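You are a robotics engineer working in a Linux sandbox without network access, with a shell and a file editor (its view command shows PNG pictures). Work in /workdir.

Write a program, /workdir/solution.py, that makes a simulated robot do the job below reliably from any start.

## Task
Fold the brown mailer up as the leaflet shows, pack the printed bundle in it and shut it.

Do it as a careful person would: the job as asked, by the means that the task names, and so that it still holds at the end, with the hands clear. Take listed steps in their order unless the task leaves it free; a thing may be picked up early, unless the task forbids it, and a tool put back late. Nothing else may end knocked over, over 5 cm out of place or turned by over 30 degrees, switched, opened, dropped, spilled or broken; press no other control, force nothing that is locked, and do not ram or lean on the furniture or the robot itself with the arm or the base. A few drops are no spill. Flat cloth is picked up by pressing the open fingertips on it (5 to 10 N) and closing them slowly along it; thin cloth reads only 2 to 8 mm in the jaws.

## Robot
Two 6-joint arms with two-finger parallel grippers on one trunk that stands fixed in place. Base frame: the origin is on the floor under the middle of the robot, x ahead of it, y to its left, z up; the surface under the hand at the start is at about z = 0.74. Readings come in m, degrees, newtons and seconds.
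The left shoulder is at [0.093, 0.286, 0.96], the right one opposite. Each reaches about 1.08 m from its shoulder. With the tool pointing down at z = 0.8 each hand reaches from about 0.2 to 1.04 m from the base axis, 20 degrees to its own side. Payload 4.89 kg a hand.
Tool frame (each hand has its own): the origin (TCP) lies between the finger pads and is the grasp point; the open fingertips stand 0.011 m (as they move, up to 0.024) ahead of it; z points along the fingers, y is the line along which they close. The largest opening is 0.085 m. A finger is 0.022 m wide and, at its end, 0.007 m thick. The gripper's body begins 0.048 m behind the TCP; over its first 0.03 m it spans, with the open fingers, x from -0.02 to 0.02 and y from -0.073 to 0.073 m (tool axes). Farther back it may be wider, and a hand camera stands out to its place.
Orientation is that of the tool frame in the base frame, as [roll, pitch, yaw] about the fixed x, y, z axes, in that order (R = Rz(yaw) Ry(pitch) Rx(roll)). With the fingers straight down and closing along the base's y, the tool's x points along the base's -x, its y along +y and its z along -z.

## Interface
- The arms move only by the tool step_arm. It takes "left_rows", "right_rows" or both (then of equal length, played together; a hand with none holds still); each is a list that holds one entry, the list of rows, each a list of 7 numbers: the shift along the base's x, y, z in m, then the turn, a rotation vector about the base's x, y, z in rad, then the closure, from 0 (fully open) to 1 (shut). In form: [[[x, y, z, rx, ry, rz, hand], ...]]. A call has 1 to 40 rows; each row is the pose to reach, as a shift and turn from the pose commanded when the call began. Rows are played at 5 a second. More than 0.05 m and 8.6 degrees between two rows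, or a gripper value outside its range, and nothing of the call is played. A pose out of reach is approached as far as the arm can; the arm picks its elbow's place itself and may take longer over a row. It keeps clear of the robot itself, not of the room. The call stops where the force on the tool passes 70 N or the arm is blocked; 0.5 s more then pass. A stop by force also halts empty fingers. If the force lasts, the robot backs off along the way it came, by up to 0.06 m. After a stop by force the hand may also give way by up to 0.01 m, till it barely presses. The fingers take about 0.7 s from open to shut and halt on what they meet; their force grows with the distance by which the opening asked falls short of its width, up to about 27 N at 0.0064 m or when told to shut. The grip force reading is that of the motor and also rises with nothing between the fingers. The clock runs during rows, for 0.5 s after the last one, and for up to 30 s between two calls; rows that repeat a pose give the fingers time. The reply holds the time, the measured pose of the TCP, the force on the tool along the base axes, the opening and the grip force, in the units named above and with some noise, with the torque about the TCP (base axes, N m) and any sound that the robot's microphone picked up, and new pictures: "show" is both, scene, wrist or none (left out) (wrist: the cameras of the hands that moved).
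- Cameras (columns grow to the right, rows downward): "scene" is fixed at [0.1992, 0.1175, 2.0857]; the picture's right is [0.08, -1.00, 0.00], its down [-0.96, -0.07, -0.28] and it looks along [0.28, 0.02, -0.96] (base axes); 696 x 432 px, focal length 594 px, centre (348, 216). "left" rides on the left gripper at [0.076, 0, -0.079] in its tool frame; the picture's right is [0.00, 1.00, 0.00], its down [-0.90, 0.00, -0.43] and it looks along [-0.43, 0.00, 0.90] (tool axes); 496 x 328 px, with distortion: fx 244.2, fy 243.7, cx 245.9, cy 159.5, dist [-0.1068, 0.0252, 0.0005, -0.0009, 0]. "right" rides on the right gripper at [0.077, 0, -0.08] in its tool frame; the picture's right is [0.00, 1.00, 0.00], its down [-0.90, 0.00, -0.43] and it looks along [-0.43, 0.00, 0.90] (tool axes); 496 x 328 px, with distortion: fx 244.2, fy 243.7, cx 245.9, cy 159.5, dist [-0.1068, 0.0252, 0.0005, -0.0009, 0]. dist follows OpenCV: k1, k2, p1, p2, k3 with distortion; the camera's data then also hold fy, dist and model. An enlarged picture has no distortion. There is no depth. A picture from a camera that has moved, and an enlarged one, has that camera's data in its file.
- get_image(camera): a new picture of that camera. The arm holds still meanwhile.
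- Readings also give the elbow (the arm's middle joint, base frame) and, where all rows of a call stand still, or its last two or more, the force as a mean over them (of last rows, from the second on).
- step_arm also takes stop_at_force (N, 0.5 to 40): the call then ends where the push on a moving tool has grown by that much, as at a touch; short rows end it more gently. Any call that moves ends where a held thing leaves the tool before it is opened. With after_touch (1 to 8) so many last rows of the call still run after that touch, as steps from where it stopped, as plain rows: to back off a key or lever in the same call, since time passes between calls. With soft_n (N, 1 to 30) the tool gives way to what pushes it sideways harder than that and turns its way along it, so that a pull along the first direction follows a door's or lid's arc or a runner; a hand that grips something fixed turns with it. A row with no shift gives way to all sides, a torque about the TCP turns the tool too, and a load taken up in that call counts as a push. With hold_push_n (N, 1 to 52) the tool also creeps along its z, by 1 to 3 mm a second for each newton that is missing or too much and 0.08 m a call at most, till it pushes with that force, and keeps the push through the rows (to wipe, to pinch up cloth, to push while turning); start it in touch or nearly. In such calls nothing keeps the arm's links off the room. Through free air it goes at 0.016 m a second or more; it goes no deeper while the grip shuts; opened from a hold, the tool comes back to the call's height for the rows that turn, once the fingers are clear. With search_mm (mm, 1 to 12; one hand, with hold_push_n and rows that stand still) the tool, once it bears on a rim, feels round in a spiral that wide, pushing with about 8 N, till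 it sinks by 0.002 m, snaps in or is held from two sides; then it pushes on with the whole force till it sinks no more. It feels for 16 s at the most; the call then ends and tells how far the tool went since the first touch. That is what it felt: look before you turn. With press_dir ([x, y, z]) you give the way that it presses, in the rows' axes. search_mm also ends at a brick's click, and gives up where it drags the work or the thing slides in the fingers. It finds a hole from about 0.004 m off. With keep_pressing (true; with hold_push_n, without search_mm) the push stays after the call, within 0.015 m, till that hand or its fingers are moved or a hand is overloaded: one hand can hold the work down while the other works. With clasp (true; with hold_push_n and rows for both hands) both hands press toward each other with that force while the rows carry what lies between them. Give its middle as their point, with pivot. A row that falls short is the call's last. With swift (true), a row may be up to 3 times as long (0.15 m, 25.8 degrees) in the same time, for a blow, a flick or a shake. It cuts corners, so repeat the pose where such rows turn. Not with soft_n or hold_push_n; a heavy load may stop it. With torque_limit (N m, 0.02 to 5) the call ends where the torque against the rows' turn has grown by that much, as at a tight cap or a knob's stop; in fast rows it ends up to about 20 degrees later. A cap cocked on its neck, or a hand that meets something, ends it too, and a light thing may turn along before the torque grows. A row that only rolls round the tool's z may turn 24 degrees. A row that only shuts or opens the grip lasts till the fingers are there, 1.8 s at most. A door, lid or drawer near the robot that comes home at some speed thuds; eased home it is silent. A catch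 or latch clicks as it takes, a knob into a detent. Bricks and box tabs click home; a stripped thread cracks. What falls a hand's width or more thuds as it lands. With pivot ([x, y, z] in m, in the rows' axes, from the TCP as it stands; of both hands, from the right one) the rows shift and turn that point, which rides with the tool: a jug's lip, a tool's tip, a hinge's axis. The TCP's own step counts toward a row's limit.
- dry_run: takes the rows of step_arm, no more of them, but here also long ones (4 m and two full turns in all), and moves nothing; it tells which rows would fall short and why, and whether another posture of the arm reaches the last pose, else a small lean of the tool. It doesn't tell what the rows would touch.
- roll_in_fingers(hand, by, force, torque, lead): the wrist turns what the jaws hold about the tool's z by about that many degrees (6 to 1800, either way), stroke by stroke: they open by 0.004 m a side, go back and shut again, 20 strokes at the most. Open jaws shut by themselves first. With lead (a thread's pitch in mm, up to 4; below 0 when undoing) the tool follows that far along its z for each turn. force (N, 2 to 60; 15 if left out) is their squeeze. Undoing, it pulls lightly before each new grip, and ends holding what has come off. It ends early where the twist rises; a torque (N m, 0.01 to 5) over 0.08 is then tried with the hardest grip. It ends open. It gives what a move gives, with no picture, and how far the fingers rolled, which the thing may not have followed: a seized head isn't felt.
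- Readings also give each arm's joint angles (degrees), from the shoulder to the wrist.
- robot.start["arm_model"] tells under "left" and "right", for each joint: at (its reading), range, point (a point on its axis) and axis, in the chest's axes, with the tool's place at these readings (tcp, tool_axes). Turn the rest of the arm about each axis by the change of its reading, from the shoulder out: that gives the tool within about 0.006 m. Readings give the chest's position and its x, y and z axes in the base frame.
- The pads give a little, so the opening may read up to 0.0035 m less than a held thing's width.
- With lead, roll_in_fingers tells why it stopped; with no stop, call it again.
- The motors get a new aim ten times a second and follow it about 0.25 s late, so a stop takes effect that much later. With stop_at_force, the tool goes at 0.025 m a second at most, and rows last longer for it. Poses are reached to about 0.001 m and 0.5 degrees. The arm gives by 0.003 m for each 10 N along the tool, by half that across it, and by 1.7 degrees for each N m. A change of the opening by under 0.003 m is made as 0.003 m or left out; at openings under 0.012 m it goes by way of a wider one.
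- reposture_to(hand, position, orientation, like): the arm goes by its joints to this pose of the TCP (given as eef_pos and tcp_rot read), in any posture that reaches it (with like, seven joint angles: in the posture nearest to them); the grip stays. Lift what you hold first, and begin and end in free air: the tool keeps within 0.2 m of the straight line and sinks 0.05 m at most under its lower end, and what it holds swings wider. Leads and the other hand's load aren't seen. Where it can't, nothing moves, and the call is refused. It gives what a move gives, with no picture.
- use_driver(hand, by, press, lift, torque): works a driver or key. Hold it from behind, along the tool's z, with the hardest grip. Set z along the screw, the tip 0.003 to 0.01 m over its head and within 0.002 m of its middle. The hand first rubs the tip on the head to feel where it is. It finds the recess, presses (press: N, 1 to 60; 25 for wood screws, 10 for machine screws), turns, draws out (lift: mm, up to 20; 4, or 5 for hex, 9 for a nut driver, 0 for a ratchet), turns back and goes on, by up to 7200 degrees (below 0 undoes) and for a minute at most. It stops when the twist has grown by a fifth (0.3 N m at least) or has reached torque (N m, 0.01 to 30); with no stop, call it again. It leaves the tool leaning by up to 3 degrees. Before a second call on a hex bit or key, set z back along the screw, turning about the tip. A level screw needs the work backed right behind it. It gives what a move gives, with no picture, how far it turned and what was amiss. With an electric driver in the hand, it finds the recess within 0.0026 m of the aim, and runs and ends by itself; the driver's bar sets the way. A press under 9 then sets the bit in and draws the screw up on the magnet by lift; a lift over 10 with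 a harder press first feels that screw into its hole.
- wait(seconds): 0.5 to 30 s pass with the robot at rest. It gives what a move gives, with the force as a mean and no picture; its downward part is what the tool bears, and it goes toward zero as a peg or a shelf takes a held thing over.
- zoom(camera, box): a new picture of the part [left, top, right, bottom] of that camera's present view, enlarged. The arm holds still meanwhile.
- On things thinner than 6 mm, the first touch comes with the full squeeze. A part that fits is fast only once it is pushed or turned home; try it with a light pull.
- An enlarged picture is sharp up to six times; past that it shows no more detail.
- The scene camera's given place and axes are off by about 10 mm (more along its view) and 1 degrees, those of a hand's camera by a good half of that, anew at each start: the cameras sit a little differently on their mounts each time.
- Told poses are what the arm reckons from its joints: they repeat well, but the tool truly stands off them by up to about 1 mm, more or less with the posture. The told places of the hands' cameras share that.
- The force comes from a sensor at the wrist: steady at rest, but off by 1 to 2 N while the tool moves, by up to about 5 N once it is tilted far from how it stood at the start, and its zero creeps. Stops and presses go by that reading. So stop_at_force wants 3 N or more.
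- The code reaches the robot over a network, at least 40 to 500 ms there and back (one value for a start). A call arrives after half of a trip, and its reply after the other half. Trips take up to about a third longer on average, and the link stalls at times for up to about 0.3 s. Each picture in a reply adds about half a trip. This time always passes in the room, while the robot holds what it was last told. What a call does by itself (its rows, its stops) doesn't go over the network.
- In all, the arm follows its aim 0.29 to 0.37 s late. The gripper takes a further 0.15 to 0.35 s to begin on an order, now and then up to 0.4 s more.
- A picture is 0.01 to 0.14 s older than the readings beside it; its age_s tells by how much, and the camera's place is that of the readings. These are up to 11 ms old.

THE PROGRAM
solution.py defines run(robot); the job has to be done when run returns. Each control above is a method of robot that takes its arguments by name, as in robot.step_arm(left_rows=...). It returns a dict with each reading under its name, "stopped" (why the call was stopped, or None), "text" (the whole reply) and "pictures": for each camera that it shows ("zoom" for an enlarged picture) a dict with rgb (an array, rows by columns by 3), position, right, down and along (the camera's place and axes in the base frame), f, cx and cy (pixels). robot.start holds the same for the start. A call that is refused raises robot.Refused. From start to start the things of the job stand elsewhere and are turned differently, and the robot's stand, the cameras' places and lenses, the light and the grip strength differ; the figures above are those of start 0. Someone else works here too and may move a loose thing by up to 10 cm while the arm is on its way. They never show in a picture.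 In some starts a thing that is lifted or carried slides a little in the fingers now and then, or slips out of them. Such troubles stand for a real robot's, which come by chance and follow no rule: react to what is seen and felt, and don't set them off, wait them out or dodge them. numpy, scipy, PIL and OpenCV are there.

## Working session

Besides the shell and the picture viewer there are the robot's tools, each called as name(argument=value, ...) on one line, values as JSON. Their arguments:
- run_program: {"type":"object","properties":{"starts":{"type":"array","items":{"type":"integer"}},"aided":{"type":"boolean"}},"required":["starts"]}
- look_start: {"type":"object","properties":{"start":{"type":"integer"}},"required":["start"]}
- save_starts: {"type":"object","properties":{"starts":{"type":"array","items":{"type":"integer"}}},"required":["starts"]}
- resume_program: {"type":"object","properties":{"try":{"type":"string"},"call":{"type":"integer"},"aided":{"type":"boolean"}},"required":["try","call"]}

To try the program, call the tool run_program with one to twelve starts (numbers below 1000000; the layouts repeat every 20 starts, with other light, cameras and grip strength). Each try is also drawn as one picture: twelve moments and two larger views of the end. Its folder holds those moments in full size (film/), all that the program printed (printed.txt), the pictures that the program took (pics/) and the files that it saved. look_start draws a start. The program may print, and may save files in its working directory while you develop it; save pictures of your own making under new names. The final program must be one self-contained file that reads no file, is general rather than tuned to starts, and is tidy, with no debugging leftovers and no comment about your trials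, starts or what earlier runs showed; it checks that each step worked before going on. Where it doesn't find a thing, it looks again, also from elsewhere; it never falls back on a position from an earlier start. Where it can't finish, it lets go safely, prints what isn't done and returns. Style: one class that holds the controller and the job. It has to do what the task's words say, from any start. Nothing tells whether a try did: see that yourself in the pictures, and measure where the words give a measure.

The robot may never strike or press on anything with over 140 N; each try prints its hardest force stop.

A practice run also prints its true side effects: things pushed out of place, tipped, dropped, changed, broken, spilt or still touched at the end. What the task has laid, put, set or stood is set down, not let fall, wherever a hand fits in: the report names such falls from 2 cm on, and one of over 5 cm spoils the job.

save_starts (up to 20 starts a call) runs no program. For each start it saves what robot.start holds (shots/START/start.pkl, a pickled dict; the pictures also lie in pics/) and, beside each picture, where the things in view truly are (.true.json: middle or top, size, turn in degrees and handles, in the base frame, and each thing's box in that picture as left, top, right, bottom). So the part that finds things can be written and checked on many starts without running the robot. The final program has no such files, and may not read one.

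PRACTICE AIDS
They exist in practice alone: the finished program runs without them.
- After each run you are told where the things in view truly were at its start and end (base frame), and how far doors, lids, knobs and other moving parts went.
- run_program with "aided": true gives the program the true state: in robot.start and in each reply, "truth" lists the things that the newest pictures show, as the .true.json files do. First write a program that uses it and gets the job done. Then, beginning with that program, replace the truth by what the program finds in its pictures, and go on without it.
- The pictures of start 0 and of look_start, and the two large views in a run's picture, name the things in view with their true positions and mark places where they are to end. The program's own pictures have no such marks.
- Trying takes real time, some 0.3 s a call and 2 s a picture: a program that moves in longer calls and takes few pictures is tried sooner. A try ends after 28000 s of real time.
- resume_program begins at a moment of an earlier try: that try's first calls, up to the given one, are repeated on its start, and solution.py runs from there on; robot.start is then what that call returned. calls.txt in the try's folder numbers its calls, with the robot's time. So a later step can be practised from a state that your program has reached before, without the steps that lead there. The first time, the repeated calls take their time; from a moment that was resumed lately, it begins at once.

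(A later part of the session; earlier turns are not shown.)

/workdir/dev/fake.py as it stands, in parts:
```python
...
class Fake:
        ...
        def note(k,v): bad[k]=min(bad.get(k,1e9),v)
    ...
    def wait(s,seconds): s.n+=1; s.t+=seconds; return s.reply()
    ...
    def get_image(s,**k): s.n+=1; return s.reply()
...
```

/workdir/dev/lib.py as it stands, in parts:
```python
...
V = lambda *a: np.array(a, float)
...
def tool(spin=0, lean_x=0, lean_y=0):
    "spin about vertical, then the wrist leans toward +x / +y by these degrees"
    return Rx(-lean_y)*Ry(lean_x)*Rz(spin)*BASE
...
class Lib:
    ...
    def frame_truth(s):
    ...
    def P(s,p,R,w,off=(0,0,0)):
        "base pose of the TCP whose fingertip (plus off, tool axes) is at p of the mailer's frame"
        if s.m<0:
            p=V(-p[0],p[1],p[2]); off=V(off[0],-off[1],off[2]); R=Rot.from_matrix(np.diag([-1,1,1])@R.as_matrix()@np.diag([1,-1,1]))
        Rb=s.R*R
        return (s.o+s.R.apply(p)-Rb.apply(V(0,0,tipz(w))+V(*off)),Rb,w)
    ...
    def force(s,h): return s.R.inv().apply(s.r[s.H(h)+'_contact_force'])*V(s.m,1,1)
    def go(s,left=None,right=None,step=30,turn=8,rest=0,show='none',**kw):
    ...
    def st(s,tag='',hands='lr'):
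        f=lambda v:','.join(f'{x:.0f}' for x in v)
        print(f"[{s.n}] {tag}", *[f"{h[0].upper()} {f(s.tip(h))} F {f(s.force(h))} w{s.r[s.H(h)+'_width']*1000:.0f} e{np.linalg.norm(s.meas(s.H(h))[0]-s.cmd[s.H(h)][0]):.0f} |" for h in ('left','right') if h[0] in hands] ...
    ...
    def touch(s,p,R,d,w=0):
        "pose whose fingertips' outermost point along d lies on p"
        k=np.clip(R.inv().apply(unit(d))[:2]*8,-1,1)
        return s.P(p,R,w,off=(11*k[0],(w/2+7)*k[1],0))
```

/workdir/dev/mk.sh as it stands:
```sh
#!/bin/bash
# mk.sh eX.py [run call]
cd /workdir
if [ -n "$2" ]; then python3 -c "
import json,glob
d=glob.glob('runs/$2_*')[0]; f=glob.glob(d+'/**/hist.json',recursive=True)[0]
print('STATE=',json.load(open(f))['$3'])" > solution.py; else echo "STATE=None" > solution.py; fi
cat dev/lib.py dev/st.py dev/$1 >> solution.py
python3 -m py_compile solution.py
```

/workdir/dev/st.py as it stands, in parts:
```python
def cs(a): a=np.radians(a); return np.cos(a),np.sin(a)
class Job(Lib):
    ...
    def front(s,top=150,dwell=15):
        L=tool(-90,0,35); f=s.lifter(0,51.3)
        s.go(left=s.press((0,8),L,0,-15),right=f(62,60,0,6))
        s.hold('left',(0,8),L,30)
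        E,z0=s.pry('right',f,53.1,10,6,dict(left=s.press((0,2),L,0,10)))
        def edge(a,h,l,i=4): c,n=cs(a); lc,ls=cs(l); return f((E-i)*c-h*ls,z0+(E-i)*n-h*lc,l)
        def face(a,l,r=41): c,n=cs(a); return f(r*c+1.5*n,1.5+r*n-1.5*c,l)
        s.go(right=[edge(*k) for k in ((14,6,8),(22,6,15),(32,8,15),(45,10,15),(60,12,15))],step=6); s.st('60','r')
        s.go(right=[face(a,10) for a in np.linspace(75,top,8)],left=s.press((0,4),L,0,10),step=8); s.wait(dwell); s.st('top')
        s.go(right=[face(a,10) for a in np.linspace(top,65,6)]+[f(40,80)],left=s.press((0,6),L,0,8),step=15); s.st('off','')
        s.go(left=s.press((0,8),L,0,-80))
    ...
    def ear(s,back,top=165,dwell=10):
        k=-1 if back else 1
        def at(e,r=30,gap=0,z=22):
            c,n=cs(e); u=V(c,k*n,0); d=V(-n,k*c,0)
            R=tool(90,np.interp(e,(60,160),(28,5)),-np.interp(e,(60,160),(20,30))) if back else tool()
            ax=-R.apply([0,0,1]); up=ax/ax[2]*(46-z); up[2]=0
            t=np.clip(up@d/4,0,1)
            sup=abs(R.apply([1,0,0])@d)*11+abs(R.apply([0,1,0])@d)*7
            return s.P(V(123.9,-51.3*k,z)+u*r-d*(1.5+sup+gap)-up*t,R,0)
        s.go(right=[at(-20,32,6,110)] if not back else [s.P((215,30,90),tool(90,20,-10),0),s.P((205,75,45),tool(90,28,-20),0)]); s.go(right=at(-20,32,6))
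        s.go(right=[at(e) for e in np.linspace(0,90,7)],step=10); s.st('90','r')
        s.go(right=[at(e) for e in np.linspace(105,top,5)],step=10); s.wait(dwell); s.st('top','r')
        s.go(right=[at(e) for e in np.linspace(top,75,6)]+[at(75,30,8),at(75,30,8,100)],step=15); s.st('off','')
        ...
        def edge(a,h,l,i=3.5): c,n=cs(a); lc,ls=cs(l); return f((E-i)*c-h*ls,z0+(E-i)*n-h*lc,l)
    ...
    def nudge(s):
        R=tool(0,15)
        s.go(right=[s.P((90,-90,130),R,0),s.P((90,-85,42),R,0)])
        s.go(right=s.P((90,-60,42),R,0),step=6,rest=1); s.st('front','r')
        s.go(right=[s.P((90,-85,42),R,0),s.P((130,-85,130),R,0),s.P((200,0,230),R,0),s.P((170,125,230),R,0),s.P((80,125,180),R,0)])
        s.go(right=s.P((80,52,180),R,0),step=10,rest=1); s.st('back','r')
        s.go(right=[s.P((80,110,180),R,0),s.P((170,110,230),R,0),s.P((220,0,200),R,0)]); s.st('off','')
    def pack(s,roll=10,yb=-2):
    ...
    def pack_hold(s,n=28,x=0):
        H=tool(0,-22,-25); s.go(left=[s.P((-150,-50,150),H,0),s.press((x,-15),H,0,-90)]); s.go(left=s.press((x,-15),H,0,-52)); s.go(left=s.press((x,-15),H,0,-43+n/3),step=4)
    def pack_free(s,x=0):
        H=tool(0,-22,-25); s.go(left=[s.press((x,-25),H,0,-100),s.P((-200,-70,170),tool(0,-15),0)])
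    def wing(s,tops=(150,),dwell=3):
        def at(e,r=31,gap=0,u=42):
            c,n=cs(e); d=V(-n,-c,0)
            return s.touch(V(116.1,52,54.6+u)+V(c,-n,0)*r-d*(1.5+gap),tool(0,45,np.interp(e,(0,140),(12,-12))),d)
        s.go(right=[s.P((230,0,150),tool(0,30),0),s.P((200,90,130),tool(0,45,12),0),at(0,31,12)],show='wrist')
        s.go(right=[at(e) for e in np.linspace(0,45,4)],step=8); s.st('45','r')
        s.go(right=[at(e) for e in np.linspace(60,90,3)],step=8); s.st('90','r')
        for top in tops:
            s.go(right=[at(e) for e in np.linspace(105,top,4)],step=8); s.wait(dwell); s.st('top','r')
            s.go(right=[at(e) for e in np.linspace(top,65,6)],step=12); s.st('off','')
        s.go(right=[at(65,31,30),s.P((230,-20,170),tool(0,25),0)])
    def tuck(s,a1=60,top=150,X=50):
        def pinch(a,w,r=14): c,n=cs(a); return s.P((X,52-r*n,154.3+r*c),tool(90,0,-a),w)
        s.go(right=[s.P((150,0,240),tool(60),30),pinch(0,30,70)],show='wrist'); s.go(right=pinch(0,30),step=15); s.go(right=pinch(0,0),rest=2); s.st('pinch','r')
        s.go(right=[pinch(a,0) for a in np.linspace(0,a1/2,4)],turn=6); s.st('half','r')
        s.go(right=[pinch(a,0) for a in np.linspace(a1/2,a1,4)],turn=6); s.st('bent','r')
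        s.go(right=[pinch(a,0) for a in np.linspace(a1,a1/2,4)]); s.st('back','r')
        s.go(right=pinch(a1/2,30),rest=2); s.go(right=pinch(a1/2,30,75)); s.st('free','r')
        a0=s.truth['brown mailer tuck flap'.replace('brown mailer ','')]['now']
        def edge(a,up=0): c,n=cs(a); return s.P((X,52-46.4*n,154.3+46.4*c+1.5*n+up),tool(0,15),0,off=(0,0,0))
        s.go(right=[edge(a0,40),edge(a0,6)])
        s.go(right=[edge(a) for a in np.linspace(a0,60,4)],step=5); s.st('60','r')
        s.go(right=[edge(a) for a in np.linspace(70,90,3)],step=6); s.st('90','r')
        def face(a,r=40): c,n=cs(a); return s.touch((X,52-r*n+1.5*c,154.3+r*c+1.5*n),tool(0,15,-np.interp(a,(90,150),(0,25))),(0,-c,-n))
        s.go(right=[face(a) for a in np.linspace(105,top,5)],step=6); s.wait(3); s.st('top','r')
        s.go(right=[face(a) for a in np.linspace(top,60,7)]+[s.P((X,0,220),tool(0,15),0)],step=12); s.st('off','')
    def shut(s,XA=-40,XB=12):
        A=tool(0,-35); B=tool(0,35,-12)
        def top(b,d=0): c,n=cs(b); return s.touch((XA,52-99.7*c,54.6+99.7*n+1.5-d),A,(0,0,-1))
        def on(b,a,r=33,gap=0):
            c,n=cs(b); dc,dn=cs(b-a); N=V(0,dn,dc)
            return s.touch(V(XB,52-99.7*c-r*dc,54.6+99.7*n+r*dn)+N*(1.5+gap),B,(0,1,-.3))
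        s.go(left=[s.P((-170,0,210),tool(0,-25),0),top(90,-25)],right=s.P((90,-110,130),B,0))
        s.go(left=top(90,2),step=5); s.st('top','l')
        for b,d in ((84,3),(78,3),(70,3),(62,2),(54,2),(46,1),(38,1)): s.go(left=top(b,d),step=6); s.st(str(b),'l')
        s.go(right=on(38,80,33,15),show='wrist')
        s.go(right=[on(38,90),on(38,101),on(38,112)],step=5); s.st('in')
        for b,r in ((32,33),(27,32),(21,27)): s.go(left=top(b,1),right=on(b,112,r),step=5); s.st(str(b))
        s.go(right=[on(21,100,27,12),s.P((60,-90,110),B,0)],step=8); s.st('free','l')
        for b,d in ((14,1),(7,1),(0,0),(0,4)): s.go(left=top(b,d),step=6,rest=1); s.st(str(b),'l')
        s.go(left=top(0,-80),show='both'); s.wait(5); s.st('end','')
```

View /workdir/dev/a.png

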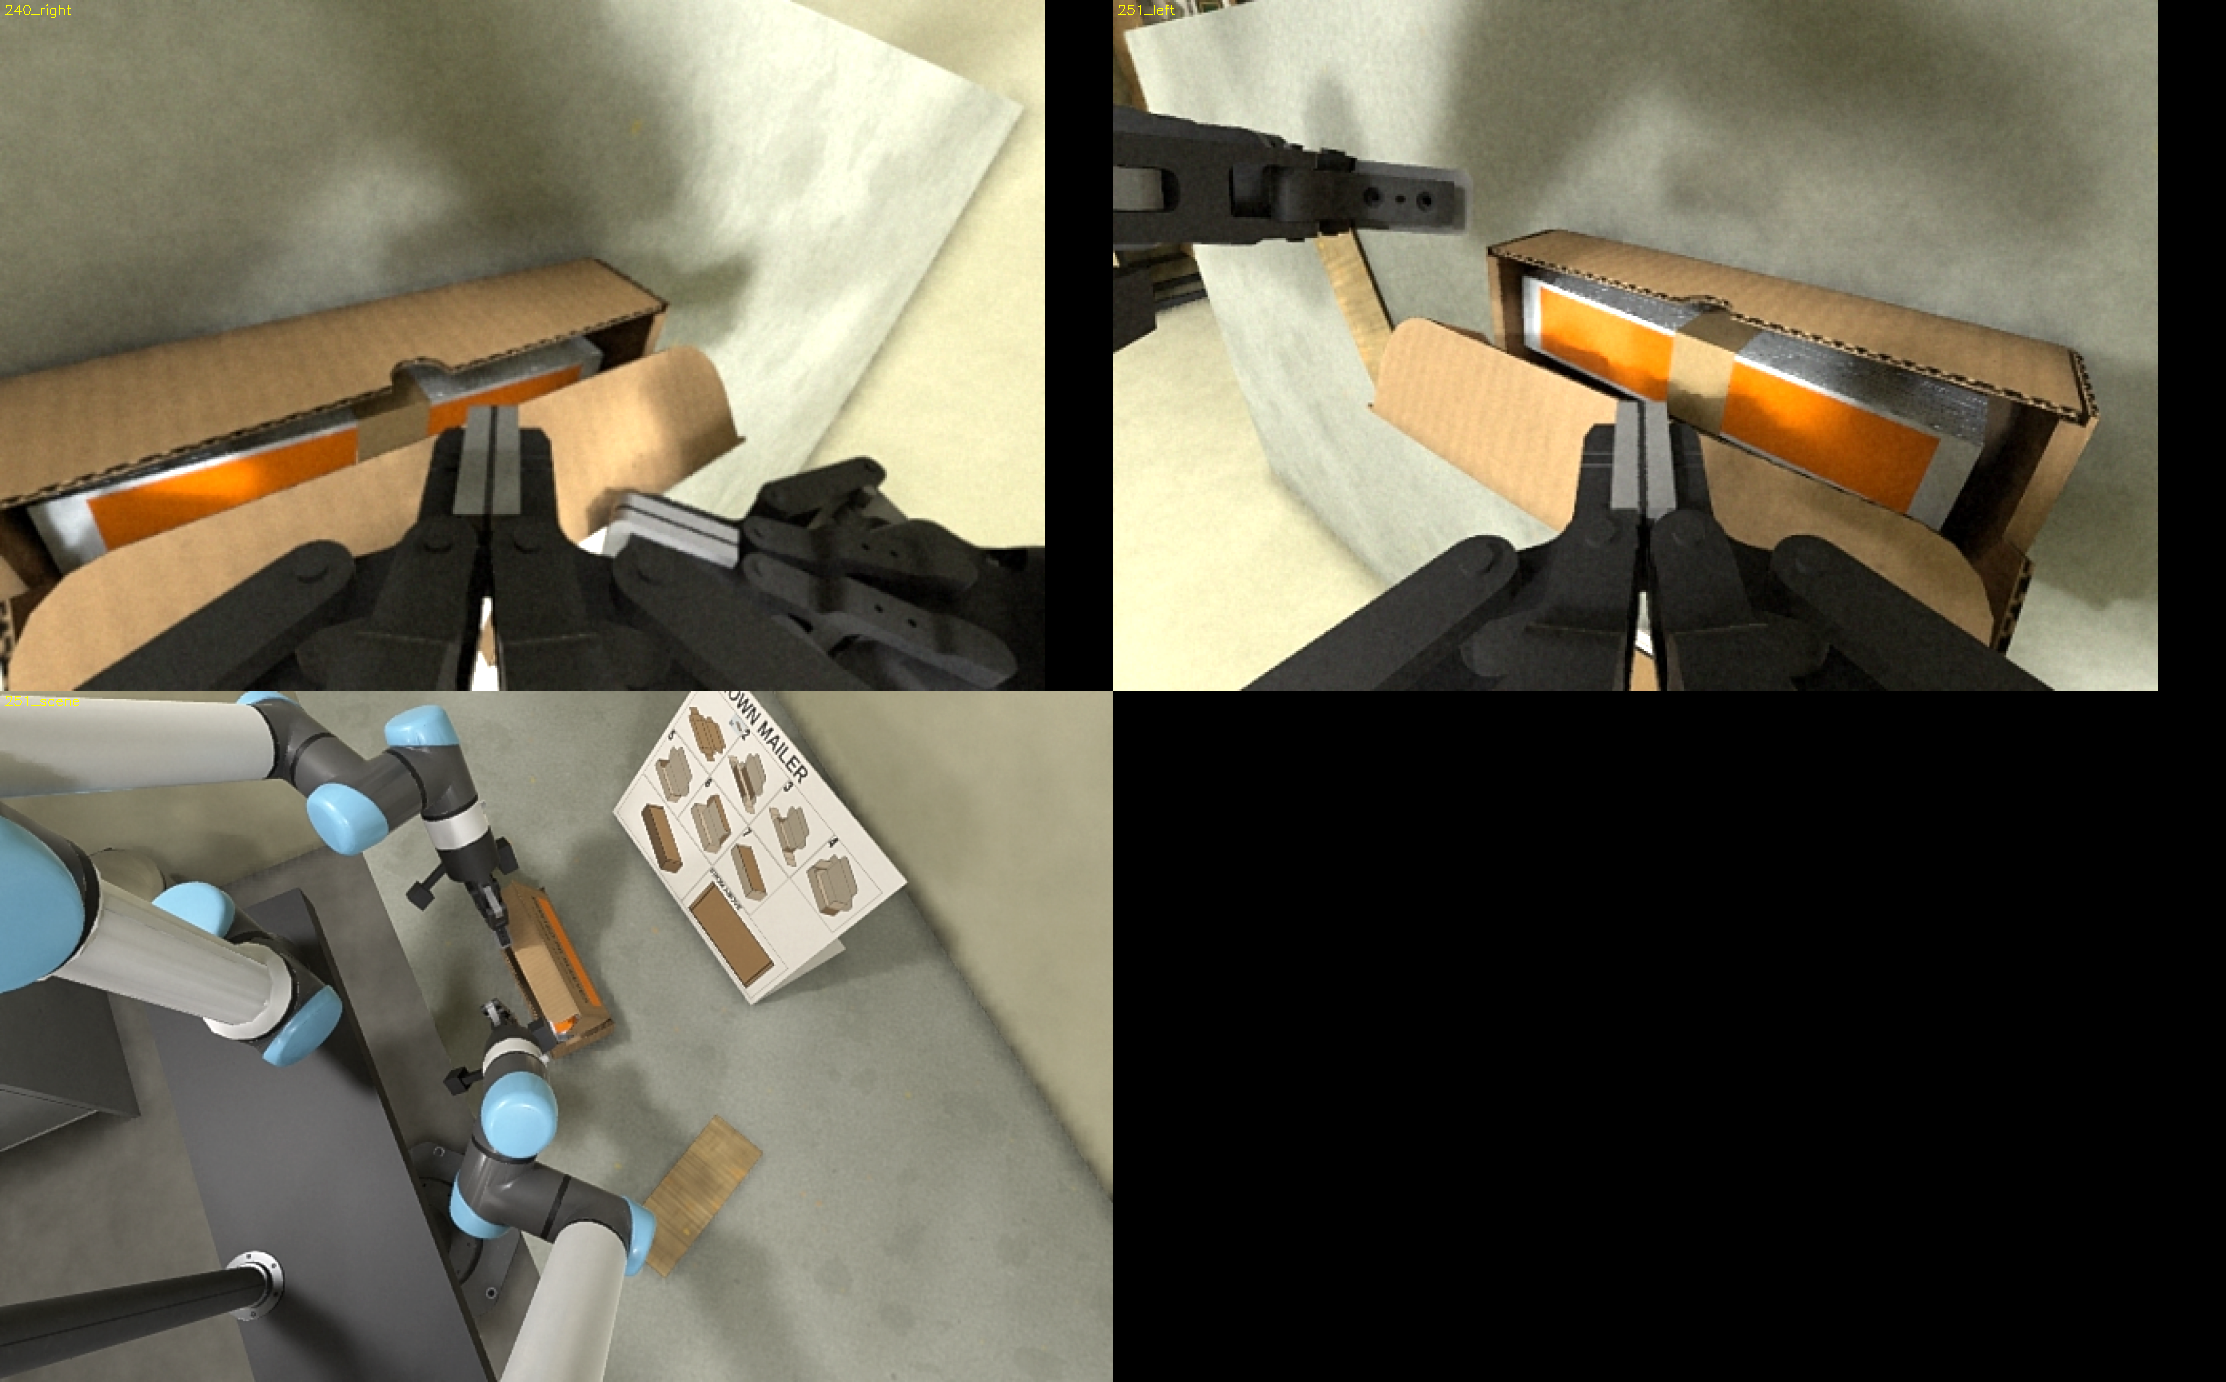

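```bash
cd /workdir && cat runs/034_start4/printed.txt | cut -c1-170 | tail -22; tail -8 runs/034_start4/solution.py; tail -6 runs/037_start4/solution.py; tail -6 runs/038_start4/solution.py; cat dev/fake.py
```

```text
[115] 52 R 206,-0,14 F 2,2,3 w60 e1 | box 8,-0,1 y-90 t0 FW=89 BW=89 L=-1 LBE=100 LOW=14
[116] 70 R 159,-0,58 F 2,2,3 w60 e1 | box 8,-0,1 y-90 t0 FW=89 BW=89 L=-1 LBE=100 LOW=63
[117] off box 8,-0,1 y-90 t0 FW=89 BW=89 L=-1 LBE=100 LOW=28
[119] 80 R 149,-0,82 F 1,2,1 w0 e1 | box 8,-0,1 y-90 t0 FW=89 BW=89 LFE=94 LBE=100 LOW=74 LWT=6 LIW=4
[120] 145 R 113,-0,29 F -3,0,3 w30 e1 | box 8,1,1 y-91 t0 FW=89 BW=89 LFE=91 LBE=91 LOW=89 LWT=98 LIW=53
[121] 165 R 114,0,21 F -19,-3,15 w26 e7 | box 7,1,1 y-91 t0 FW=89 BW=89 LFE=89 LBE=89 LOW=89 LWT=98 LIW=62
  (let go in row 6 )
[123] in R 124,0,19 F -23,-1,14 w17 e8 | box 1,1,1 y-90 t0 FW=89 BW=89 LFE=89 LBE=89 LOW=89 LWT=72 LIW=102
   * heard: click
[124] down R 127,0,8 F -14,1,8 w16 e5 | box 1,1,1 y-90 t0 FW=89 BW=89 LFE=89 LBE=89 LOW=90 LWT=82 LIW=99
[125] open R 123,-0,8 F -0,-0,0 w32 e1 | box 3,1,2 y-90 t0 FW=89 BW=89 LFE=89 LBE=89 LOW=90 LWT=82 LIW=97
[126] up R 123,-0,69 F -0,0,0 w0 e1 | box 3,1,2 y-90 t0 FW=89 BW=89 LFE=89 LBE=89 LOW=90 LWT=82 LIW=97
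[127] press R 122,-0,55 F -1,-4,22 w0 e8 | box 4,1,1 y-90 t0 FW=89 BW=89 LFE=89 LBE=89 LOW=90 LWT=92 LIW=87
[128] off R 123,-1,89 F -0,-0,0 w0 e2 | box 4,1,2 y-90 t0 FW=89 BW=89 LFE=89 LBE=89 LOW=90 LWT=92 LIW=87
frame [469.2 246.4 740. ] -90.46
[134] grip R 389,62,25 F 0,0,-0 w44 e1 | box 0,-0,2 y-90 t0 LFE=89 LBE=89 LOW=90 LWT=92 LIW=87
[135] lifted R 389,63,129 F -0,0,-2 w44 e1 | box 0,-0,2 y-90 t0 LFE=89 LBE=89 LOW=90 LWT=92 LIW=87
[136] over R -0,-3,84 F 0,0,-2 w44 e1 | box -10,5,2 y-87 t0 FW=89 BW=89 L=-1 LFE=89 LOW=90 LWT=92 LIW=87
[138] down R 0,-2,26 F 0,0,2 w44 e1 | box -7,5,1 y-87 t0 FW=89 BW=89 L=-1 LFE=89 LBE=89 LOW=90 LWT=92 LIW=87
[139] open R 0,-3,26 F -0,0,1 w52 e1 | box -7,2,1 y-88 t0 FW=89 BW=90 L=-1 LFE=89 LBE=89 LOW=90 LWT=92 LIW=87
[140] out R 1,-32,129 F 0,1,-0 w52 e1 | box -7,2,1 y-88 t0 FW=89 BW=90 L=-1 LFE=89 LWT=92 LIW=87
[-0.6 -5.2 23. ] -92.0
        s.go(right=[s.P((0,yb-8,70),R,w+8),s.P((0,yb-30,130),R,w+8)],step=12,show='wrist'); s.st('out','r')
        print(s.R.inv().apply(V(*s.truth['printed bundle']['centre'])*1000-s.o),s.truth['printed bundle']['yaw'])
def run(robot):
    s=Job(robot); s.only='FW BW L LFE LBE LOW LWT LIW'; s.truth['printed bundle']=dict(centre=[.529,-.143,.766],yaw=-156)
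    s.floor_free(); s.frame_truth(); s.m=-1
    s.floor_hold(); s.frame_truth(); s.ear(True); s.ear(False)
    s.side_up(); s.side_roll(); s.floor_free(); s.go(right=s.P((280,0,200),tool(),0)); s.m=1
    s.frame_truth(); s.pack()
    s.note(robot.get_image(camera='scene')); s.n+=1
    s.go(right=s.P((150,-40,170),tool(0,15),0)); s.frame_truth(); s.m=-1
    s.pack_hold(); s.st('hold'); s.frame_truth(); s.wing((140,150)); s.pack_free(); s.m=1
    s.pack_hold(); s.st('hold'); s.frame_truth(); s.wing((150,))
    s.go(left=s.press((0,-8),tool(0,-25,-8),0,-50)); s.go(left=s.press((-50,-8),tool(0,-25,-8),0,-50));  s.go(left=s.press((-50,-8),tool(0,-25,-8),0,-31),step=4)
    s.tuck()
        s.go(right=[face(a) for a in np.linspace(105,top,5)],step=6); s.wait(3); s.st('top','r')
        s.go(right=[face(a) for a in np.linspace(top,60,7)]+[s.P((X,0,220),tool(0,15),0)],step=12); s.st('off','')
def run(robot):
    s=Job(robot); s.only='BW L TF LLW RLW'
    s.go(left=[s.press((0,-8),tool(0,-25,-8),0,-60),s.press((0,-25),tool(0,-22,-25),0,-70)]); s.go(left=s.press((-40,-15),tool(0,-22,-25),0,-52));  s.go(left=s.press((-40,-15),tool(0,-22,-25),0,-34),step=4); s.st('hold')
    s.tuck()
"""kinematic stand-in for the robot: joint limits, reach and arm-to-arm clearance of a planned sequence"""
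import numpy as np, pickle, sys, io, contextlib
from scipy.spatial.transform import Rotation as Rot
class Arm:
    def __init__(s,m):
        k=[0,1,3,4,5,6]; s.q0=np.radians(np.array(m['at'])[k]); s.rng=np.radians(np.array(m['range'])[k])
        s.p=np.array(m['point'])[k]+[0,0,.96]; s.a=np.array(m['axis'],float)[k]; s.a/=np.linalg.norm(s.a,axis=1)[:,None]
        s.t=np.array(m['tcp'])+[0,0,.96]; s.R=Rot.from_matrix(np.array(m['tool_axes']).T).as_matrix(); s.q=s.q0.copy()
    def fk(s,q):
        R=np.eye(3); t=np.zeros(3); P=[]; A=[]
        for i in range(6):
            P.append(R@s.p[i]+t); A.append(R@s.a[i]); r=Rot.from_rotvec(s.a[i]*(q[i]-s.q0[i])).as_matrix()
            t=t+R@(s.p[i]-r@s.p[i]); R=R@r
        return R@s.t+t,R@s.R,np.array(P),np.array(A)
    def ik(s,p,R):
        q=s.q.copy()
        for _ in range(30):
            t,r,P,A=s.fk(q); e=np.r_[p-t,Rot.from_matrix(R@r.T).as_rotvec()*.3]
            if np.linalg.norm(e)<1e-5: break
            J=np.vstack([np.cross(A,t-P).T,A.T*.3]); q=q+np.clip(np.linalg.solve(J.T@J+1e-5*np.eye(6),J.T@e),-.2,.2)
        d=np.degrees(np.abs(q-s.q).max()); s.q=q; return np.linalg.norm(e),d
    def balls(s):
        t,r,P,A=s.fk(s.q); z=r[:,2]; B=[]
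        def seg(a,b,rad,n): B.extend(np.r_[a+(b-a)*u,rad] for u in np.linspace(0,1,n))
        seg(P[1],P[2],.06,8); e=P[2]+A[2]*((P[3]-P[2])@A[2]); seg(P[2],e,.06,2); seg(e,P[3],.045,8); seg(P[3],P[4],.045,3); seg(P[4],P[5],.045,3)
        seg(P[5]+z*-.03,t-z*.10,.04,4); seg(t-z*.075-r[:,1]*.04,t-z*.075+r[:,1]*.04,.025,3); seg(t-z*.04,t+z*.01,.013,3)
        c=t+r[:,0]*.076-z*.079; seg(c,c,.022,1)
        return np.array(B)
class Fake:
    class Refused(Exception): pass
    def __init__(s,n=4):
        s.start=pickle.load(open(f'/workdir/shots/{n}/start.pkl','rb')); s.arm={h:Arm(s.start['arm_model'][h]) for h in ('left','right')}
        s.cmd={h:(np.array(s.start[h+'_eef_pos']),Rot.from_euler('xyz',s.start[h+'_tcp_rot'],degrees=True)) for h in s.arm}; s.w={h:.085 for h in s.arm}; s.n=0; s.t=0; s.log=[]
    def reply(s):
        r={'stopped':None,'text':'','pictures':{},'t':s.t}
        for h,(p,R) in s.cmd.items(): r.update({h+'_eef_pos':p,h+'_tcp_rot':R.as_euler('xyz',degrees=True),h+'_width':s.w[h],h+'_contact_force':np.zeros(3),h+'_ft_torque':np.zeros(3),h+'_grasp_force':0,h+'_joint angles':np.insert(np.degrees(s.arm[h].q),2,0)})
        return r
    def step_arm(s,left_rows=None,right_rows=None,**k):
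        s.n+=1; rows={h:r[0] for h,r in (('left',left_rows),('right',right_rows)) if r}; c0=dict(s.cmd); bad={}
        who=[f.function for f in __import__('inspect').stack()[2:4]]
        def note(k,v): bad[k]=min(bad.get(k,1e9),v)
        for i in range(len(next(iter(rows.values())))):
            s.t+=.2
            for h in rows:
                r=rows[h][i]; p=c0[h][0]+r[:3]; R=Rot.from_rotvec(r[3:6])*c0[h][1]; s.cmd[h]=(p,R); s.w[h]=.085*(1-r[6]); a=s.arm[h]
                e,d=a.ik(p,R.as_matrix())
                if e>1e-3: note(h+' unreachable',-e*1000)
                if d>25: note(h+' jump',-d)
                m=np.degrees(np.minimum(a.q-a.rng[:,0],a.rng[:,1]-a.q))
                for j in np.where(m<np.array([5,5,18,5,5,6]))[0]: note(f'{h} j{j+1}',m[j])
                if abs(np.sin(a.q[4]))<.25: note(h+' wrist-sing',np.degrees(np.arcsin(abs(np.sin(a.q[4])))))
            L,R_=s.arm['left'].balls(),s.arm['right'].balls()
            D=np.linalg.norm(L[:,None,:3]-R_[None,:,:3],axis=2)-L[:,None,3]-R_[None,:,3]
            if D.min()<float(__import__("os").environ.get("CL",.06)): i_,j_=np.unravel_index(D.argmin(),D.shape); note('arms',D.min()*1000); bad['at']=i_+j_/100
            for h,B in (('left',L),('right',R_)):
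                B=B[10:]; z=(B[:-4,2]-B[:-4,3]-.74).min()*1000
                if z<20: note(h+' table',z)
                c=np.hypot(np.maximum(B[:,0]-.16,0),np.maximum(B[:,2]-.797,0))-B[:,3]
                if c.min()<.02: note(h+' beam',c.min()*1000)
        s.t+=.7
        if bad: s.log.append(f'call {s.n} {who}: '+', '.join(f'{k} {v:.2f}' if k=='at' else f'{k} {v:.0f}' for k,v in bad.items()))
        return s.reply()
    def wait(s,seconds): s.n+=1; s.t+=seconds; return s.reply()
    def zoom(s,**k): s.n+=1; return s.reply()
    def get_image(s,**k): s.n+=1; return s.reply()
if __name__=='__main__':
    sys.path.insert(0,'/workdir'); import solution as S, os; os.chdir('/tmp')
    for xy in sys.argv[1:]:
        x,y=map(float,xy.split(','))
        def ft(s): s.o=S.V(x,y,740); s.R=S.Rz(-90)
        import collections; S.Lib.angs=lambda s:''; _i=S.Lib.__init__
        def ii(s,r,_i=_i): _i(s,r); s.truth=collections.defaultdict(lambda:dict(now=30,centre=[.5,-.15,.76],yaw=20))
        S.Lib.__init__=ii
        S.Lib.frame_truth=ft; S.Lib.snap=lambda s:0; S.Job.drag=lambda *a:0
        f=Fake()
        if getattr(S,'STATE',None):
            for h,(p,q,w) in S.STATE['cmd'].items():
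                p0,R0=f.cmd[h]; p=np.array(p)/1000; R=Rot.from_quat(q); rv=(R*R0.inv()).as_rotvec()
                for t in np.linspace(0,1,30): f.arm[h].ik(p0+(p-p0)*t,(Rot.from_rotvec(rv*t)*R0).as_matrix())
                f.cmd[h]=(p,R)
        with contextlib.redirect_stdout(io.StringIO()): S.run(f)
        print('==',xy,f.n,'calls',round(f.t),'s'); print(*f.log,sep='\n')
```

```bash
cd /workdir && cat > dev/e2.py <<'EOF'
def run(robot):
    s=Job(robot); s.only='BW L TF LLW RLW'
    w=44; roll=10; yb=-2
    def at(p,R): return (s.P(p,R,w)[0],s.R*R,0)
    R=tool(90,0,-roll); z=3+20*cs(roll)[0]+22*cs(roll)[1]
    s.go(right=[at((360,-40,130),tool(90)),at((160,-40,130),tool(90)),at((0,-30,120),R),at((0,yb,85),R)],step=20,show='both'); s.st('over','r'); s.frame_truth()
    s.go(right=at((0,yb,z+5),R),step=8); s.go(right=at((0,yb,z-1),R),step=3,rest=1); s.st('down','r')
    p,Q,_=s.cmd['right']; s.go(right=(p,Q,w+8),rest=3)
    s.go(right=[s.P((0,yb-8,70),R,w+8),s.P((0,yb-30,130),R,w+8)],step=12,show='wrist'); s.st('out','r')
    def bun(): print('bundle',s.R.inv().apply(V(*s.truth['printed bundle']['centre'])*1000-s.o),s.truth['printed bundle']['yaw'])
    s.go(right=s.P((150,-40,170),tool(0,15),0),show='scene'); s.frame_truth(); bun(); s.m=-1
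    s.pack_hold(); s.frame_truth(); s.wing((148,)); s.pack_free(); s.m=1
    s.pack_hold(x=-40); s.frame_truth(); s.wing((148,)); s.tuck()
    s.pack_free(-40); s.note(robot.get_image(camera='scene')); s.n+=1; s.frame_truth(); bun(); s.shut()
EOF
python3 - <<'EOF'
import re
p='/workdir/dev/st.py'; t=open(p).read()
t=t.replace("for b,r in ((32,33),(27,32),(21,27)): s.go(left=top(b,1),right=on(b,112,r),step=5); s.st(str(b))","for b,r in ((32,33),(27,32),(21,27)):\n            s.go(left=top(b,1),right=on(b,112,r),step=5); s.st(str(b))\n            if s.force('left')[2]>27: return")
t=t.replace("for b,d in ((14,1),(7,1),(0,0),(0,4)): s.go(left=top(b,d),step=6,rest=1); s.st(str(b),'l')","for b,d in ((14,1),(7,1),(0,0),(0,4)):\n            s.go(left=top(b,d),step=6,rest=1); s.st(str(b),'l')\n            if s.force('left')[2]>35: break")
for k in ("; s.st('45','r')","; s.st('90','r')\n        for top","; s.st('half','r')","; s.st('back','r')\n        s.go(right=pinch","; s.st('60','r')\n        s.go(right=[edge(a) for a in np.linspace(70"):
    t=t.replace(k,k[k.index('\n'):] if '\n' in k else '')
t=t.replace("s.go(left=top(b,d),step=6); s.st(str(b),'l')\n        s.go(right=on(38,80","s.go(left=top(b,d),step=6)\n        s.st('38','l'); s.go(right=on(38,80")
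open(p,'w').write(t)
EOF
dev/mk.sh e2.py 034 135 && tail -22 dev/st.py
```

```text
        def face(a,r=40): c,n=cs(a); return s.touch((X,52-r*n+1.5*c,154.3+r*c+1.5*n),tool(0,15,-np.interp(a,(90,150),(0,25))),(0,-c,-n))
        s.go(right=[face(a) for a in np.linspace(105,top,5)],step=6); s.wait(3); s.st('top','r')
        s.go(right=[face(a) for a in np.linspace(top,60,7)]+[s.P((X,0,220),tool(0,15),0)],step=12); s.st('off','')
    def shut(s,XA=-40,XB=12):
        A=tool(0,-35); B=tool(0,35,-12)
        def top(b,d=0): c,n=cs(b); return s.touch((XA,52-99.7*c,54.6+99.7*n+1.5-d),A,(0,0,-1))
        def on(b,a,r=33,gap=0):
            c,n=cs(b); dc,dn=cs(b-a); N=V(0,dn,dc)
            return s.touch(V(XB,52-99.7*c-r*dc,54.6+99.7*n+r*dn)+N*(1.5+gap),B,(0,1,-.3))
        s.go(left=[s.P((-170,0,210),tool(0,-25),0),top(90,-25)],right=s.P((90,-110,130),B,0))
        s.go(left=top(90,2),step=5); s.st('top','l')
        for b,d in ((84,3),(78,3),(70,3),(62,2),(54,2),(46,1),(38,1)): s.go(left=top(b,d),step=6)
        s.st('38','l'); s.go(right=on(38,80,33,15),show='wrist')
        s.go(right=[on(38,90),on(38,101),on(38,112)],step=5); s.st('in')
        for b,r in ((32,33),(27,32),(21,27)):
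            s.go(left=top(b,1),right=on(b,112,r),step=5); s.st(str(b))
            if s.force('left')[2]>27: return
        s.go(right=[on(21,100,27,12),s.P((60,-90,110),B,0)],step=8); s.st('free','l')
        for b,d in ((14,1),(7,1),(0,0),(0,4)):
            s.go(left=top(b,d),step=6,rest=1); s.st(str(b),'l')
            if s.force('left')[2]>35: break
        s.go(left=top(0,-80),show='both'); s.wait(5); s.st('end','')
```

resume_program(try="034_start4", call=135, aided=true)

```text
start 4: the program ran to its end; ended at 503 s after 61 calls; force stops 0; side effects: none; picture: runs/042_start4/film.png
truly, at the start (base frame, m): brown mailer middle [0.452, 0.171, 0.741], turned -97.0 degrees; printed bundle middle [0.529, -0.143, 0.766], turned -156.0 degrees; brown mailer inside top [0.456, 0.17, 0.743], turned -97.0 degrees; bundle board middle [0.529, -0.143, 0.743], turned 114.0 degrees; brown mailer right lid wing middle [0.589, 0.017, 0.741], turned to 0.0 degrees (shut 90.0, open 0.0); brown mailer right back ear middle [0.51, 0.016, 0.741], turned to 0.0 degrees (shut 90.0, open 0.0); brown mailer right inner wall middle [0.425, -0.04, 0.741], turned to 0.0 degrees (shut 90.0, open 0.0); brown mailer right wall top middle [0.429, -0.012, 0.741], turned to 0.0 degrees (shut 90.0, open 0.0); brown mailer right outer wall middle [0.433, 0.018, 0.741], turned to -0.0 degrees (shut 90.0, open 0.0); brown mailer left back ear middle [0.547, 0.306, 0.741], turned to 0.0 degrees (shut 90.0, open 0.0); brown mailer left lid wing middle [0.623, 0.285, 0.741], turned to 0.0 degrees (shut 90.0, open 0.0); brown mailer left outer wall middle [0.472, 0.324, 0.741], turned to -0.0 degrees (shut 90.0, open 0.0); brown mailer left wall top middle [0.476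, 0.353, 0.741], turned to 0.0 degrees (shut 90.0, open 0.0); brown mailer left inner wall middle [0.479, 0.382, 0.741], turned to 0.0 degrees (shut 90.0, open 0.0); brown mailer right front ear middle [0.358, 0.036, 0.741], turned to -0.0 degrees (shut 90.0, open 0.0); mailer leaflet middle [0.826, 0.299, 0.873], turned -84.0 degrees
truly, at the end (base frame, m): brown mailer middle [0.474, 0.247, 0.741], turned -91.0 degrees; printed bundle middle [0.469, 0.248, 0.763], turned -91.0 degrees; brown mailer inside top [0.478, 0.247, 0.743], turned -91.0 degrees; brown mailer tuck flap middle [0.445, 0.247, 0.862], turned to 83.3 degrees (shut 90.0, open 0.0); brown mailer lid middle [0.495, 0.247, 0.834], turned to 37.3 degrees (shut 90.0, open 0.0); brown mailer left lid wing middle [0.48, 0.365, 0.823], turned to 85.3 degrees (shut 90.0, open 0.0); brown mailer right lid wing middle [0.478, 0.13, 0.823], turned to 85.3 degrees (shut 90.0, open 0.0); brown mailer right front ear middle [0.443, 0.123, 0.767], turned to 89.4 degrees (shut 90.0, open 0.0); brown mailer right wall top middle [0.473, 0.123, 0.794], turned to 90.7 degrees (shut 90.0, open 0.0); brown mailer front wall middle [0.422, 0.248, 0.768], turned to 89.1 degrees (shut 90.0, open 0.0); brown mailer left wall top middle [0.475, 0.371, 0.794], turned to 90.8 degrees (shut 90.0, open 0.0); brown mailer right inner wall middle [0.473, 0.127, 0.769], turned to 88.5 degrees (shut 90.0, open 0.0); brown mailer right outer wall middle [0.473, 0.12, 0.768], turned to 89.5 degrees (shut 90.0, open 0.0); brown mailer left front ear middle [0.445, 0.372, 0.767], turned to 89.4 degrees (shut 90.0, open 0.0); brown mailer left inner wall middle [0.475, 0.368, 0.769], turned to 88.5 degrees (shut 90.0, open 0.0);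 brown mailer left outer wall middle [0.475, 0.375, 0.768], turned to 89.5 degrees (shut 90.0, open 0.0)
truly, parts that move: brown mailer right lid wing turns from 90 (shut) to 0 (open) degrees: 0 at the start, -0.3 to 144.6 on the way, 85.3 at the end; brown mailer right back ear turns from 90 (shut) to 0 (open) degrees: 0 at the start, 0 to 89.5 on the way, 89.4 at the end; brown mailer right inner wall turns from 90 (shut) to 0 (open) degrees: 0 at the start, 0 to 88.5 on the way, 88.5 at the end; brown mailer right wall top turns from 90 (shut) to 0 (open) degrees: 0 at the start, 0 to 96.1 on the way, 90.7 at the end; brown mailer right outer wall turns from 90 (shut) to 0 (open) degrees: -0 at the start, -0 to 89.5 on the way, 89.5 at the end; brown mailer left back ear turns from 90 (shut) to 0 (open) degrees: 0 at the start, 0 to 89.5 on the way, 89.5 at the end; brown mailer left lid wing turns from 90 (shut) to 0 (open) degrees: 0 at the start, 0 to 146.1 on the way, 85.3 at the end; brown mailer left outer wall turns from 90 (shut) to 0 (open) degrees: -0 at the start, -0 to 90.5 on the way, 89.5 at the end
[136] over R 0,-3,84 F 1,-0,-2 w44 e1 | box 0,-0,2 y-90 t0 BW=89 L=-1 TF=1
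frame [469.2 246.4 740. ] -90.46
[138] down R -0,-3,26 F -1,0,2 w44 e0 | box 0,-0,2 y-90 t0 BW=89 L=-1 TF=1
[140] out R 0,-33,129 F 0,0,-0 w52 e1 | box 0,-0,1 y-90 t0 BW=89 L=-1 TF=1
frame [469.2 246.4 740. ] -90.46
bundle [-0.6 -3.2 23. ] -90.0
frame [469.2 246.4 740. ] -90.46
[149] top R 95,24,89 F 2,2,4 w0 e1 | box 0,-0,1 y-90 t0 BW=90 TF=1 LLW=146
[150] off box 0,-0,1 y-90 t0 BW=90 TF=1 LLW=84
frame [469.3 246.5 740. ] -90.38
[160] top R 97,24,89 F 4,-0,2 w0 e2 | box 0,-0,1 y-90 t0 BW=90 LLW=84 RLW=144
[161] off box 0,-0,1 y-90 t0 BW=90 LLW=84 RLW=83
[165] pinch R 50,51,167 F -1,0,0 w3 e2 | box 0,-0,1 y-90 t0 BW=90 LLW=84 RLW=83
[167] bent R 50,39,161 F 1,-1,5 w3 e1 | box -1,1,1 y-90 t0 BW=89 L=2 TF=57 LLW=84 RLW=83
[170] free R 50,14,218 F 0,1,1 w30 e1 | box -1,1,1 y-90 t0 BW=90 L=1 TF=27 LLW=84 RLW=83
[173] 90 R 50,5,157 F 2,-2,6 w0 e1 | box -1,1,1 y-90 t0 BW=89 L=2 TF=88 LLW=84 RLW=83
[175] top R 43,19,119 F 1,-1,6 w0 e1 | box -1,1,1 y-90 t0 BW=89 TF=144 LLW=84 RLW=83
[176] off box -1,1,1 y-90 t0 BW=89 L=-1 TF=83 LLW=84 RLW=83
frame [469.6 246.6 740. ] -90.27
bundle [-1.4 -4.6 23. ] -90.0
[180] top L -33,52,158 F -1,1,7 w0 e1 | box -0,0,1 y-90 t0 BW=89 L=-1 TF=89 LLW=84 RLW=83
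[187] 38 L -33,-27,121 F 1,-1,10 w0 e1 | box 1,2,1 y-91 t0 BW=91 L=48 TF=84 LLW=88 RLW=88
[189] in L -34,-27,120 F -1,3,5 w0 e1 | R 6,-49,85 F 1,-2,2 w0 e1 | box -0,5,1 y-91 t0 BW=91 L=50 TF=106 LLW=88 RLW=88
[190] 32 L -34,-33,112 F -1,3,6 w0 e1 | R 6,-52,75 F 1,-0,2 w0 e2 | box -0,5,1 y-91 t0 BW=92 L=56 TF=105 LLW=88 RLW=88
[191] 27 L -33,-37,105 F 0,3,7 w0 e1 | R 6,-53,68 F 2,-1,1 w0 e2 | box -0,5,1 y-91 t0 BW=92 L=60 TF=104 LLW=88 RLW=88
[192] 21 L -34,-38,101 F 1,8,22 w0 e7 | R 6,-55,66 F 1,-2,5 w0 e1 | box -0,5,2 y-91 t0 BW=91 L=62 TF=102 LLW=88 RLW=88
[193] free L -33,-39,101 F 2,5,24 w0 e6 | box -0,5,2 y-91 t0 BW=91 L=62 TF=98 LLW=88 RLW=88
[194] 14 L -34,-39,99 F 7,10,54 w0 e17 | box -0,5,3 y-91 t2 BW=86 L=68 TF=91 LLW=88 RLW=88
[196] end box -0,4,1 y-91 t0 L=37 TF=83 LLW=85 RLW=85
```

```bash
cd /workdir && cat > dev/e2.py <<'EOF'
def run(robot):
    s=Job(robot); s.only='FW BW L TF LLW RLW'; XA=-40; XB=12
    s.o=s.o+s.R.apply([0,5,0])
    A=tool(0,-35); B=tool(0,35,-12)
    def top(b,d=0,back=0): c,n=cs(b); return s.touch((XA,52-99.7*c+back,54.6+99.7*n+1.5-d),A,(0,0,-1))
    def on(b,a,r=33,gap=0):
        c,n=cs(b); dc,dn=cs(b-a); N=V(0,dn,dc)
        return s.touch(V(XB,52-99.7*c-r*dc,54.6+99.7*n+r*dn)+N*(1.5+gap),B,(0,1,-.3))
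    for b,r in ((32,33),(27,31),(21,25)):
        s.go(left=top(b,1,-3),right=on(b,117,r),step=5); s.st(str(b))
        if s.force('left')[2]>27: return
    s.go(right=[on(21,100,25,12),s.P((60,-90,110),B,0)],step=8); s.st('free','l')
    for b,d in ((14,1),(7,1),(0,0),(0,3),(0,6)):
        s.go(left=top(b,d,0),step=6,rest=1); s.st(str(b),'l')
        if s.force('left')[2]>35: break
    s.go(left=top(0,-80),show='both'); s.st('off',''); s.wait(20); s.note(robot.get_image(camera='scene')); s.st('end','')
EOF
dev/mk.sh e2.py 042 189
```

```text
(no output)
```

resume_program(try="042_start4", call=189, aided=true)

```text
start 4: the program ran to its end; ended at 524 s after 12 calls; force stops 0; side effects: none; picture: runs/043_start4/film.png
truly, at the start (base frame, m): brown mailer middle [0.452, 0.171, 0.741], turned -97.0 degrees; printed bundle middle [0.529, -0.143, 0.766], turned -156.0 degrees; brown mailer inside top [0.456, 0.17, 0.743], turned -97.0 degrees; bundle board middle [0.529, -0.143, 0.743], turned 114.0 degrees; brown mailer right lid wing middle [0.589, 0.017, 0.741], turned to 0.0 degrees (shut 90.0, open 0.0); brown mailer right back ear middle [0.51, 0.016, 0.741], turned to 0.0 degrees (shut 90.0, open 0.0); brown mailer right inner wall middle [0.425, -0.04, 0.741], turned to 0.0 degrees (shut 90.0, open 0.0); brown mailer right wall top middle [0.429, -0.012, 0.741], turned to 0.0 degrees (shut 90.0, open 0.0); brown mailer right outer wall middle [0.433, 0.018, 0.741], turned to -0.0 degrees (shut 90.0, open 0.0); brown mailer left back ear middle [0.547, 0.306, 0.741], turned to 0.0 degrees (shut 90.0, open 0.0); brown mailer left lid wing middle [0.623, 0.285, 0.741], turned to 0.0 degrees (shut 90.0, open 0.0); brown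 mailer left outer wall middle [0.472, 0.324, 0.741], turned to -0.0 degrees (shut 90.0, open 0.0); brown mailer left wall top middle [0.476, 0.353, 0.741], turned to 0.0 degrees (shut 90.0, open 0.0); brown mailer left inner wall middle [0.479, 0.382, 0.741], turned to 0.0 degrees (shut 90.0, open 0.0); brown mailer right front ear middle [0.358, 0.036, 0.741], turned to -0.0 degrees (shut 90.0, open 0.0); mailer leaflet middle [0.826, 0.299, 0.873], turned -84.0 degrees
truly, at the end (base frame, m): brown mailer middle [0.481, 0.248, 0.741], turned -89.0 degrees; brown mailer lid middle [0.481, 0.248, 0.793], turned to 89.9 degrees (shut 90.0, open 0.0); brown mailer front wall middle [0.429, 0.247, 0.768], turned to 89.0 degrees (shut 90.0, open 0.0); brown mailer tuck flap middle [0.432, 0.247, 0.769], turned to 89.7 degrees (shut 90.0, open 0.0); brown mailer right front ear middle [0.452, 0.123, 0.767], turned to 89.4 degrees (shut 90.0, open 0.0); brown mailer right wall top middle [0.482, 0.123, 0.794], turned to 94.8 degrees (shut 90.0, open 0.0); brown mailer left wall top middle [0.48, 0.372, 0.794], turned to 92.4 degrees (shut 90.0, open 0.0); brown mailer right lid wing middle [0.482, 0.131, 0.774], turned to 88.7 degrees (shut 90.0, open 0.0); brown mailer right inner wall middle [0.482, 0.127, 0.768], turned to 84.4 degrees (shut 90.0, open 0.0); brown mailer right outer wall middle [0.482, 0.12, 0.768], turned to 89.5 degrees (shut 90.0, open 0.0); brown mailer left lid wing middle [0.48, 0.364, 0.774], turned to 88.7 degrees (shut 90.0, open 0.0); brown mailer left front ear middle [0.45, 0.371, 0.767], turned to 89.4 degrees (shut 90.0, open 0.0); brown mailer left inner wall middle [0.48, 0.368, 0.769], turned to 86.8 degrees (shut 90.0, open 0.0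); brown mailer left outer wall middle [0.479, 0.375, 0.768], turned to 89.5 degrees (shut 90.0, open 0.0); brown mailer back wall middle [0.532, 0.248, 0.768], turned to 91.4 degrees (shut 90.0, open 0.0); bundle board middle [0.529, -0.143, 0.743], turned 114.0 degrees
truly, parts that move: brown mailer right lid wing turns from 90 (shut) to 0 (open) degrees: 0 at the start, -0.3 to 144.7 on the way, 88.7 at the end; brown mailer right back ear turns from 90 (shut) to 0 (open) degrees: 0 at the start, 0 to 0 on the way, 0 at the end; brown mailer right inner wall turns from 90 (shut) to 0 (open) degrees: 0 at the start, 0 to 84.4 on the way, 84.4 at the end; brown mailer right wall top turns from 90 (shut) to 0 (open) degrees: 0 at the start, 0 to 96.1 on the way, 94.8 at the end; brown mailer right outer wall turns from 90 (shut) to 0 (open) degrees: -0 at the start, -0 to 89.5 on the way, 89.5 at the end; brown mailer left back ear turns from 90 (shut) to 0 (open) degrees: 0 at the start, 0 to 0 on the way, 0 at the end; brown mailer left lid wing turns from 90 (shut) to 0 (open) degrees: 0 at the start, 0 to 146.6 on the way, 88.7 at the end; brown mailer left outer wall turns from 90 (shut) to 0 (open) degrees: -0 at the start, -0 to 89.5 on the way, 89.5 at the end
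[190] 32 L -33,-36,112 F -2,2,6 w0 e1 | R 6,-49,75 F 2,-1,2 w0 e2 | box -0,4,1 y-90 t0 FW=90 BW=91 L=56 TF=111 LLW=88 RLW=88
[191] 27 L -33,-39,105 F -0,4,7 w0 e1 | R 6,-51,69 F 1,-2,0 w0 e2 | box -0,5,1 y-90 t0 FW=90 BW=92 L=60 TF=108 LLW=88 RLW=88
[192] 21 L -33,-44,95 F -1,4,7 w0 e1 | R 6,-52,65 F 2,-1,0 w0 e2 | box -1,6,1 y-89 t0 FW=90 BW=92 L=66 TF=106 LLW=88 RLW=88
[193] free L -33,-44,95 F -1,2,7 w0 e1 | box -1,6,1 y-89 t0 FW=90 BW=91 L=67 TF=104 LLW=88 RLW=88
[194] 14 L -33,-45,83 F -1,1,7 w0 e1 | box -1,6,1 y-89 t0 FW=90 BW=91 L=74 TF=102 LLW=88 RLW=88
[195] 7 L -33,-47,71 F -0,1,7 w0 e1 | box -1,6,1 y-89 t0 FW=90 BW=91 L=81 TF=98 LLW=88 RLW=88
[196] 0 L -34,-47,60 F -1,2,7 w0 e1 | box -1,6,1 y-89 t0 FW=89 BW=91 L=88 TF=92 LLW=89 RLW=89
[197] 0 L -33,-47,57 F -0,2,7 w0 e1 | box -1,6,1 y-89 t0 FW=89 BW=91 L=89 TF=90 LLW=89 RLW=89
[198] 0 L -34,-47,56 F 1,1,14 w0 e2 | box -1,6,1 y-89 t0 FW=89 BW=91 L=90 TF=90 LLW=89 RLW=89
[199] off FW=89 BW=91 L=90 TF=90 LLW=89 RLW=89
[200] end FW=89 BW=91 L=90 TF=90 LLW=89 RLW=89
```

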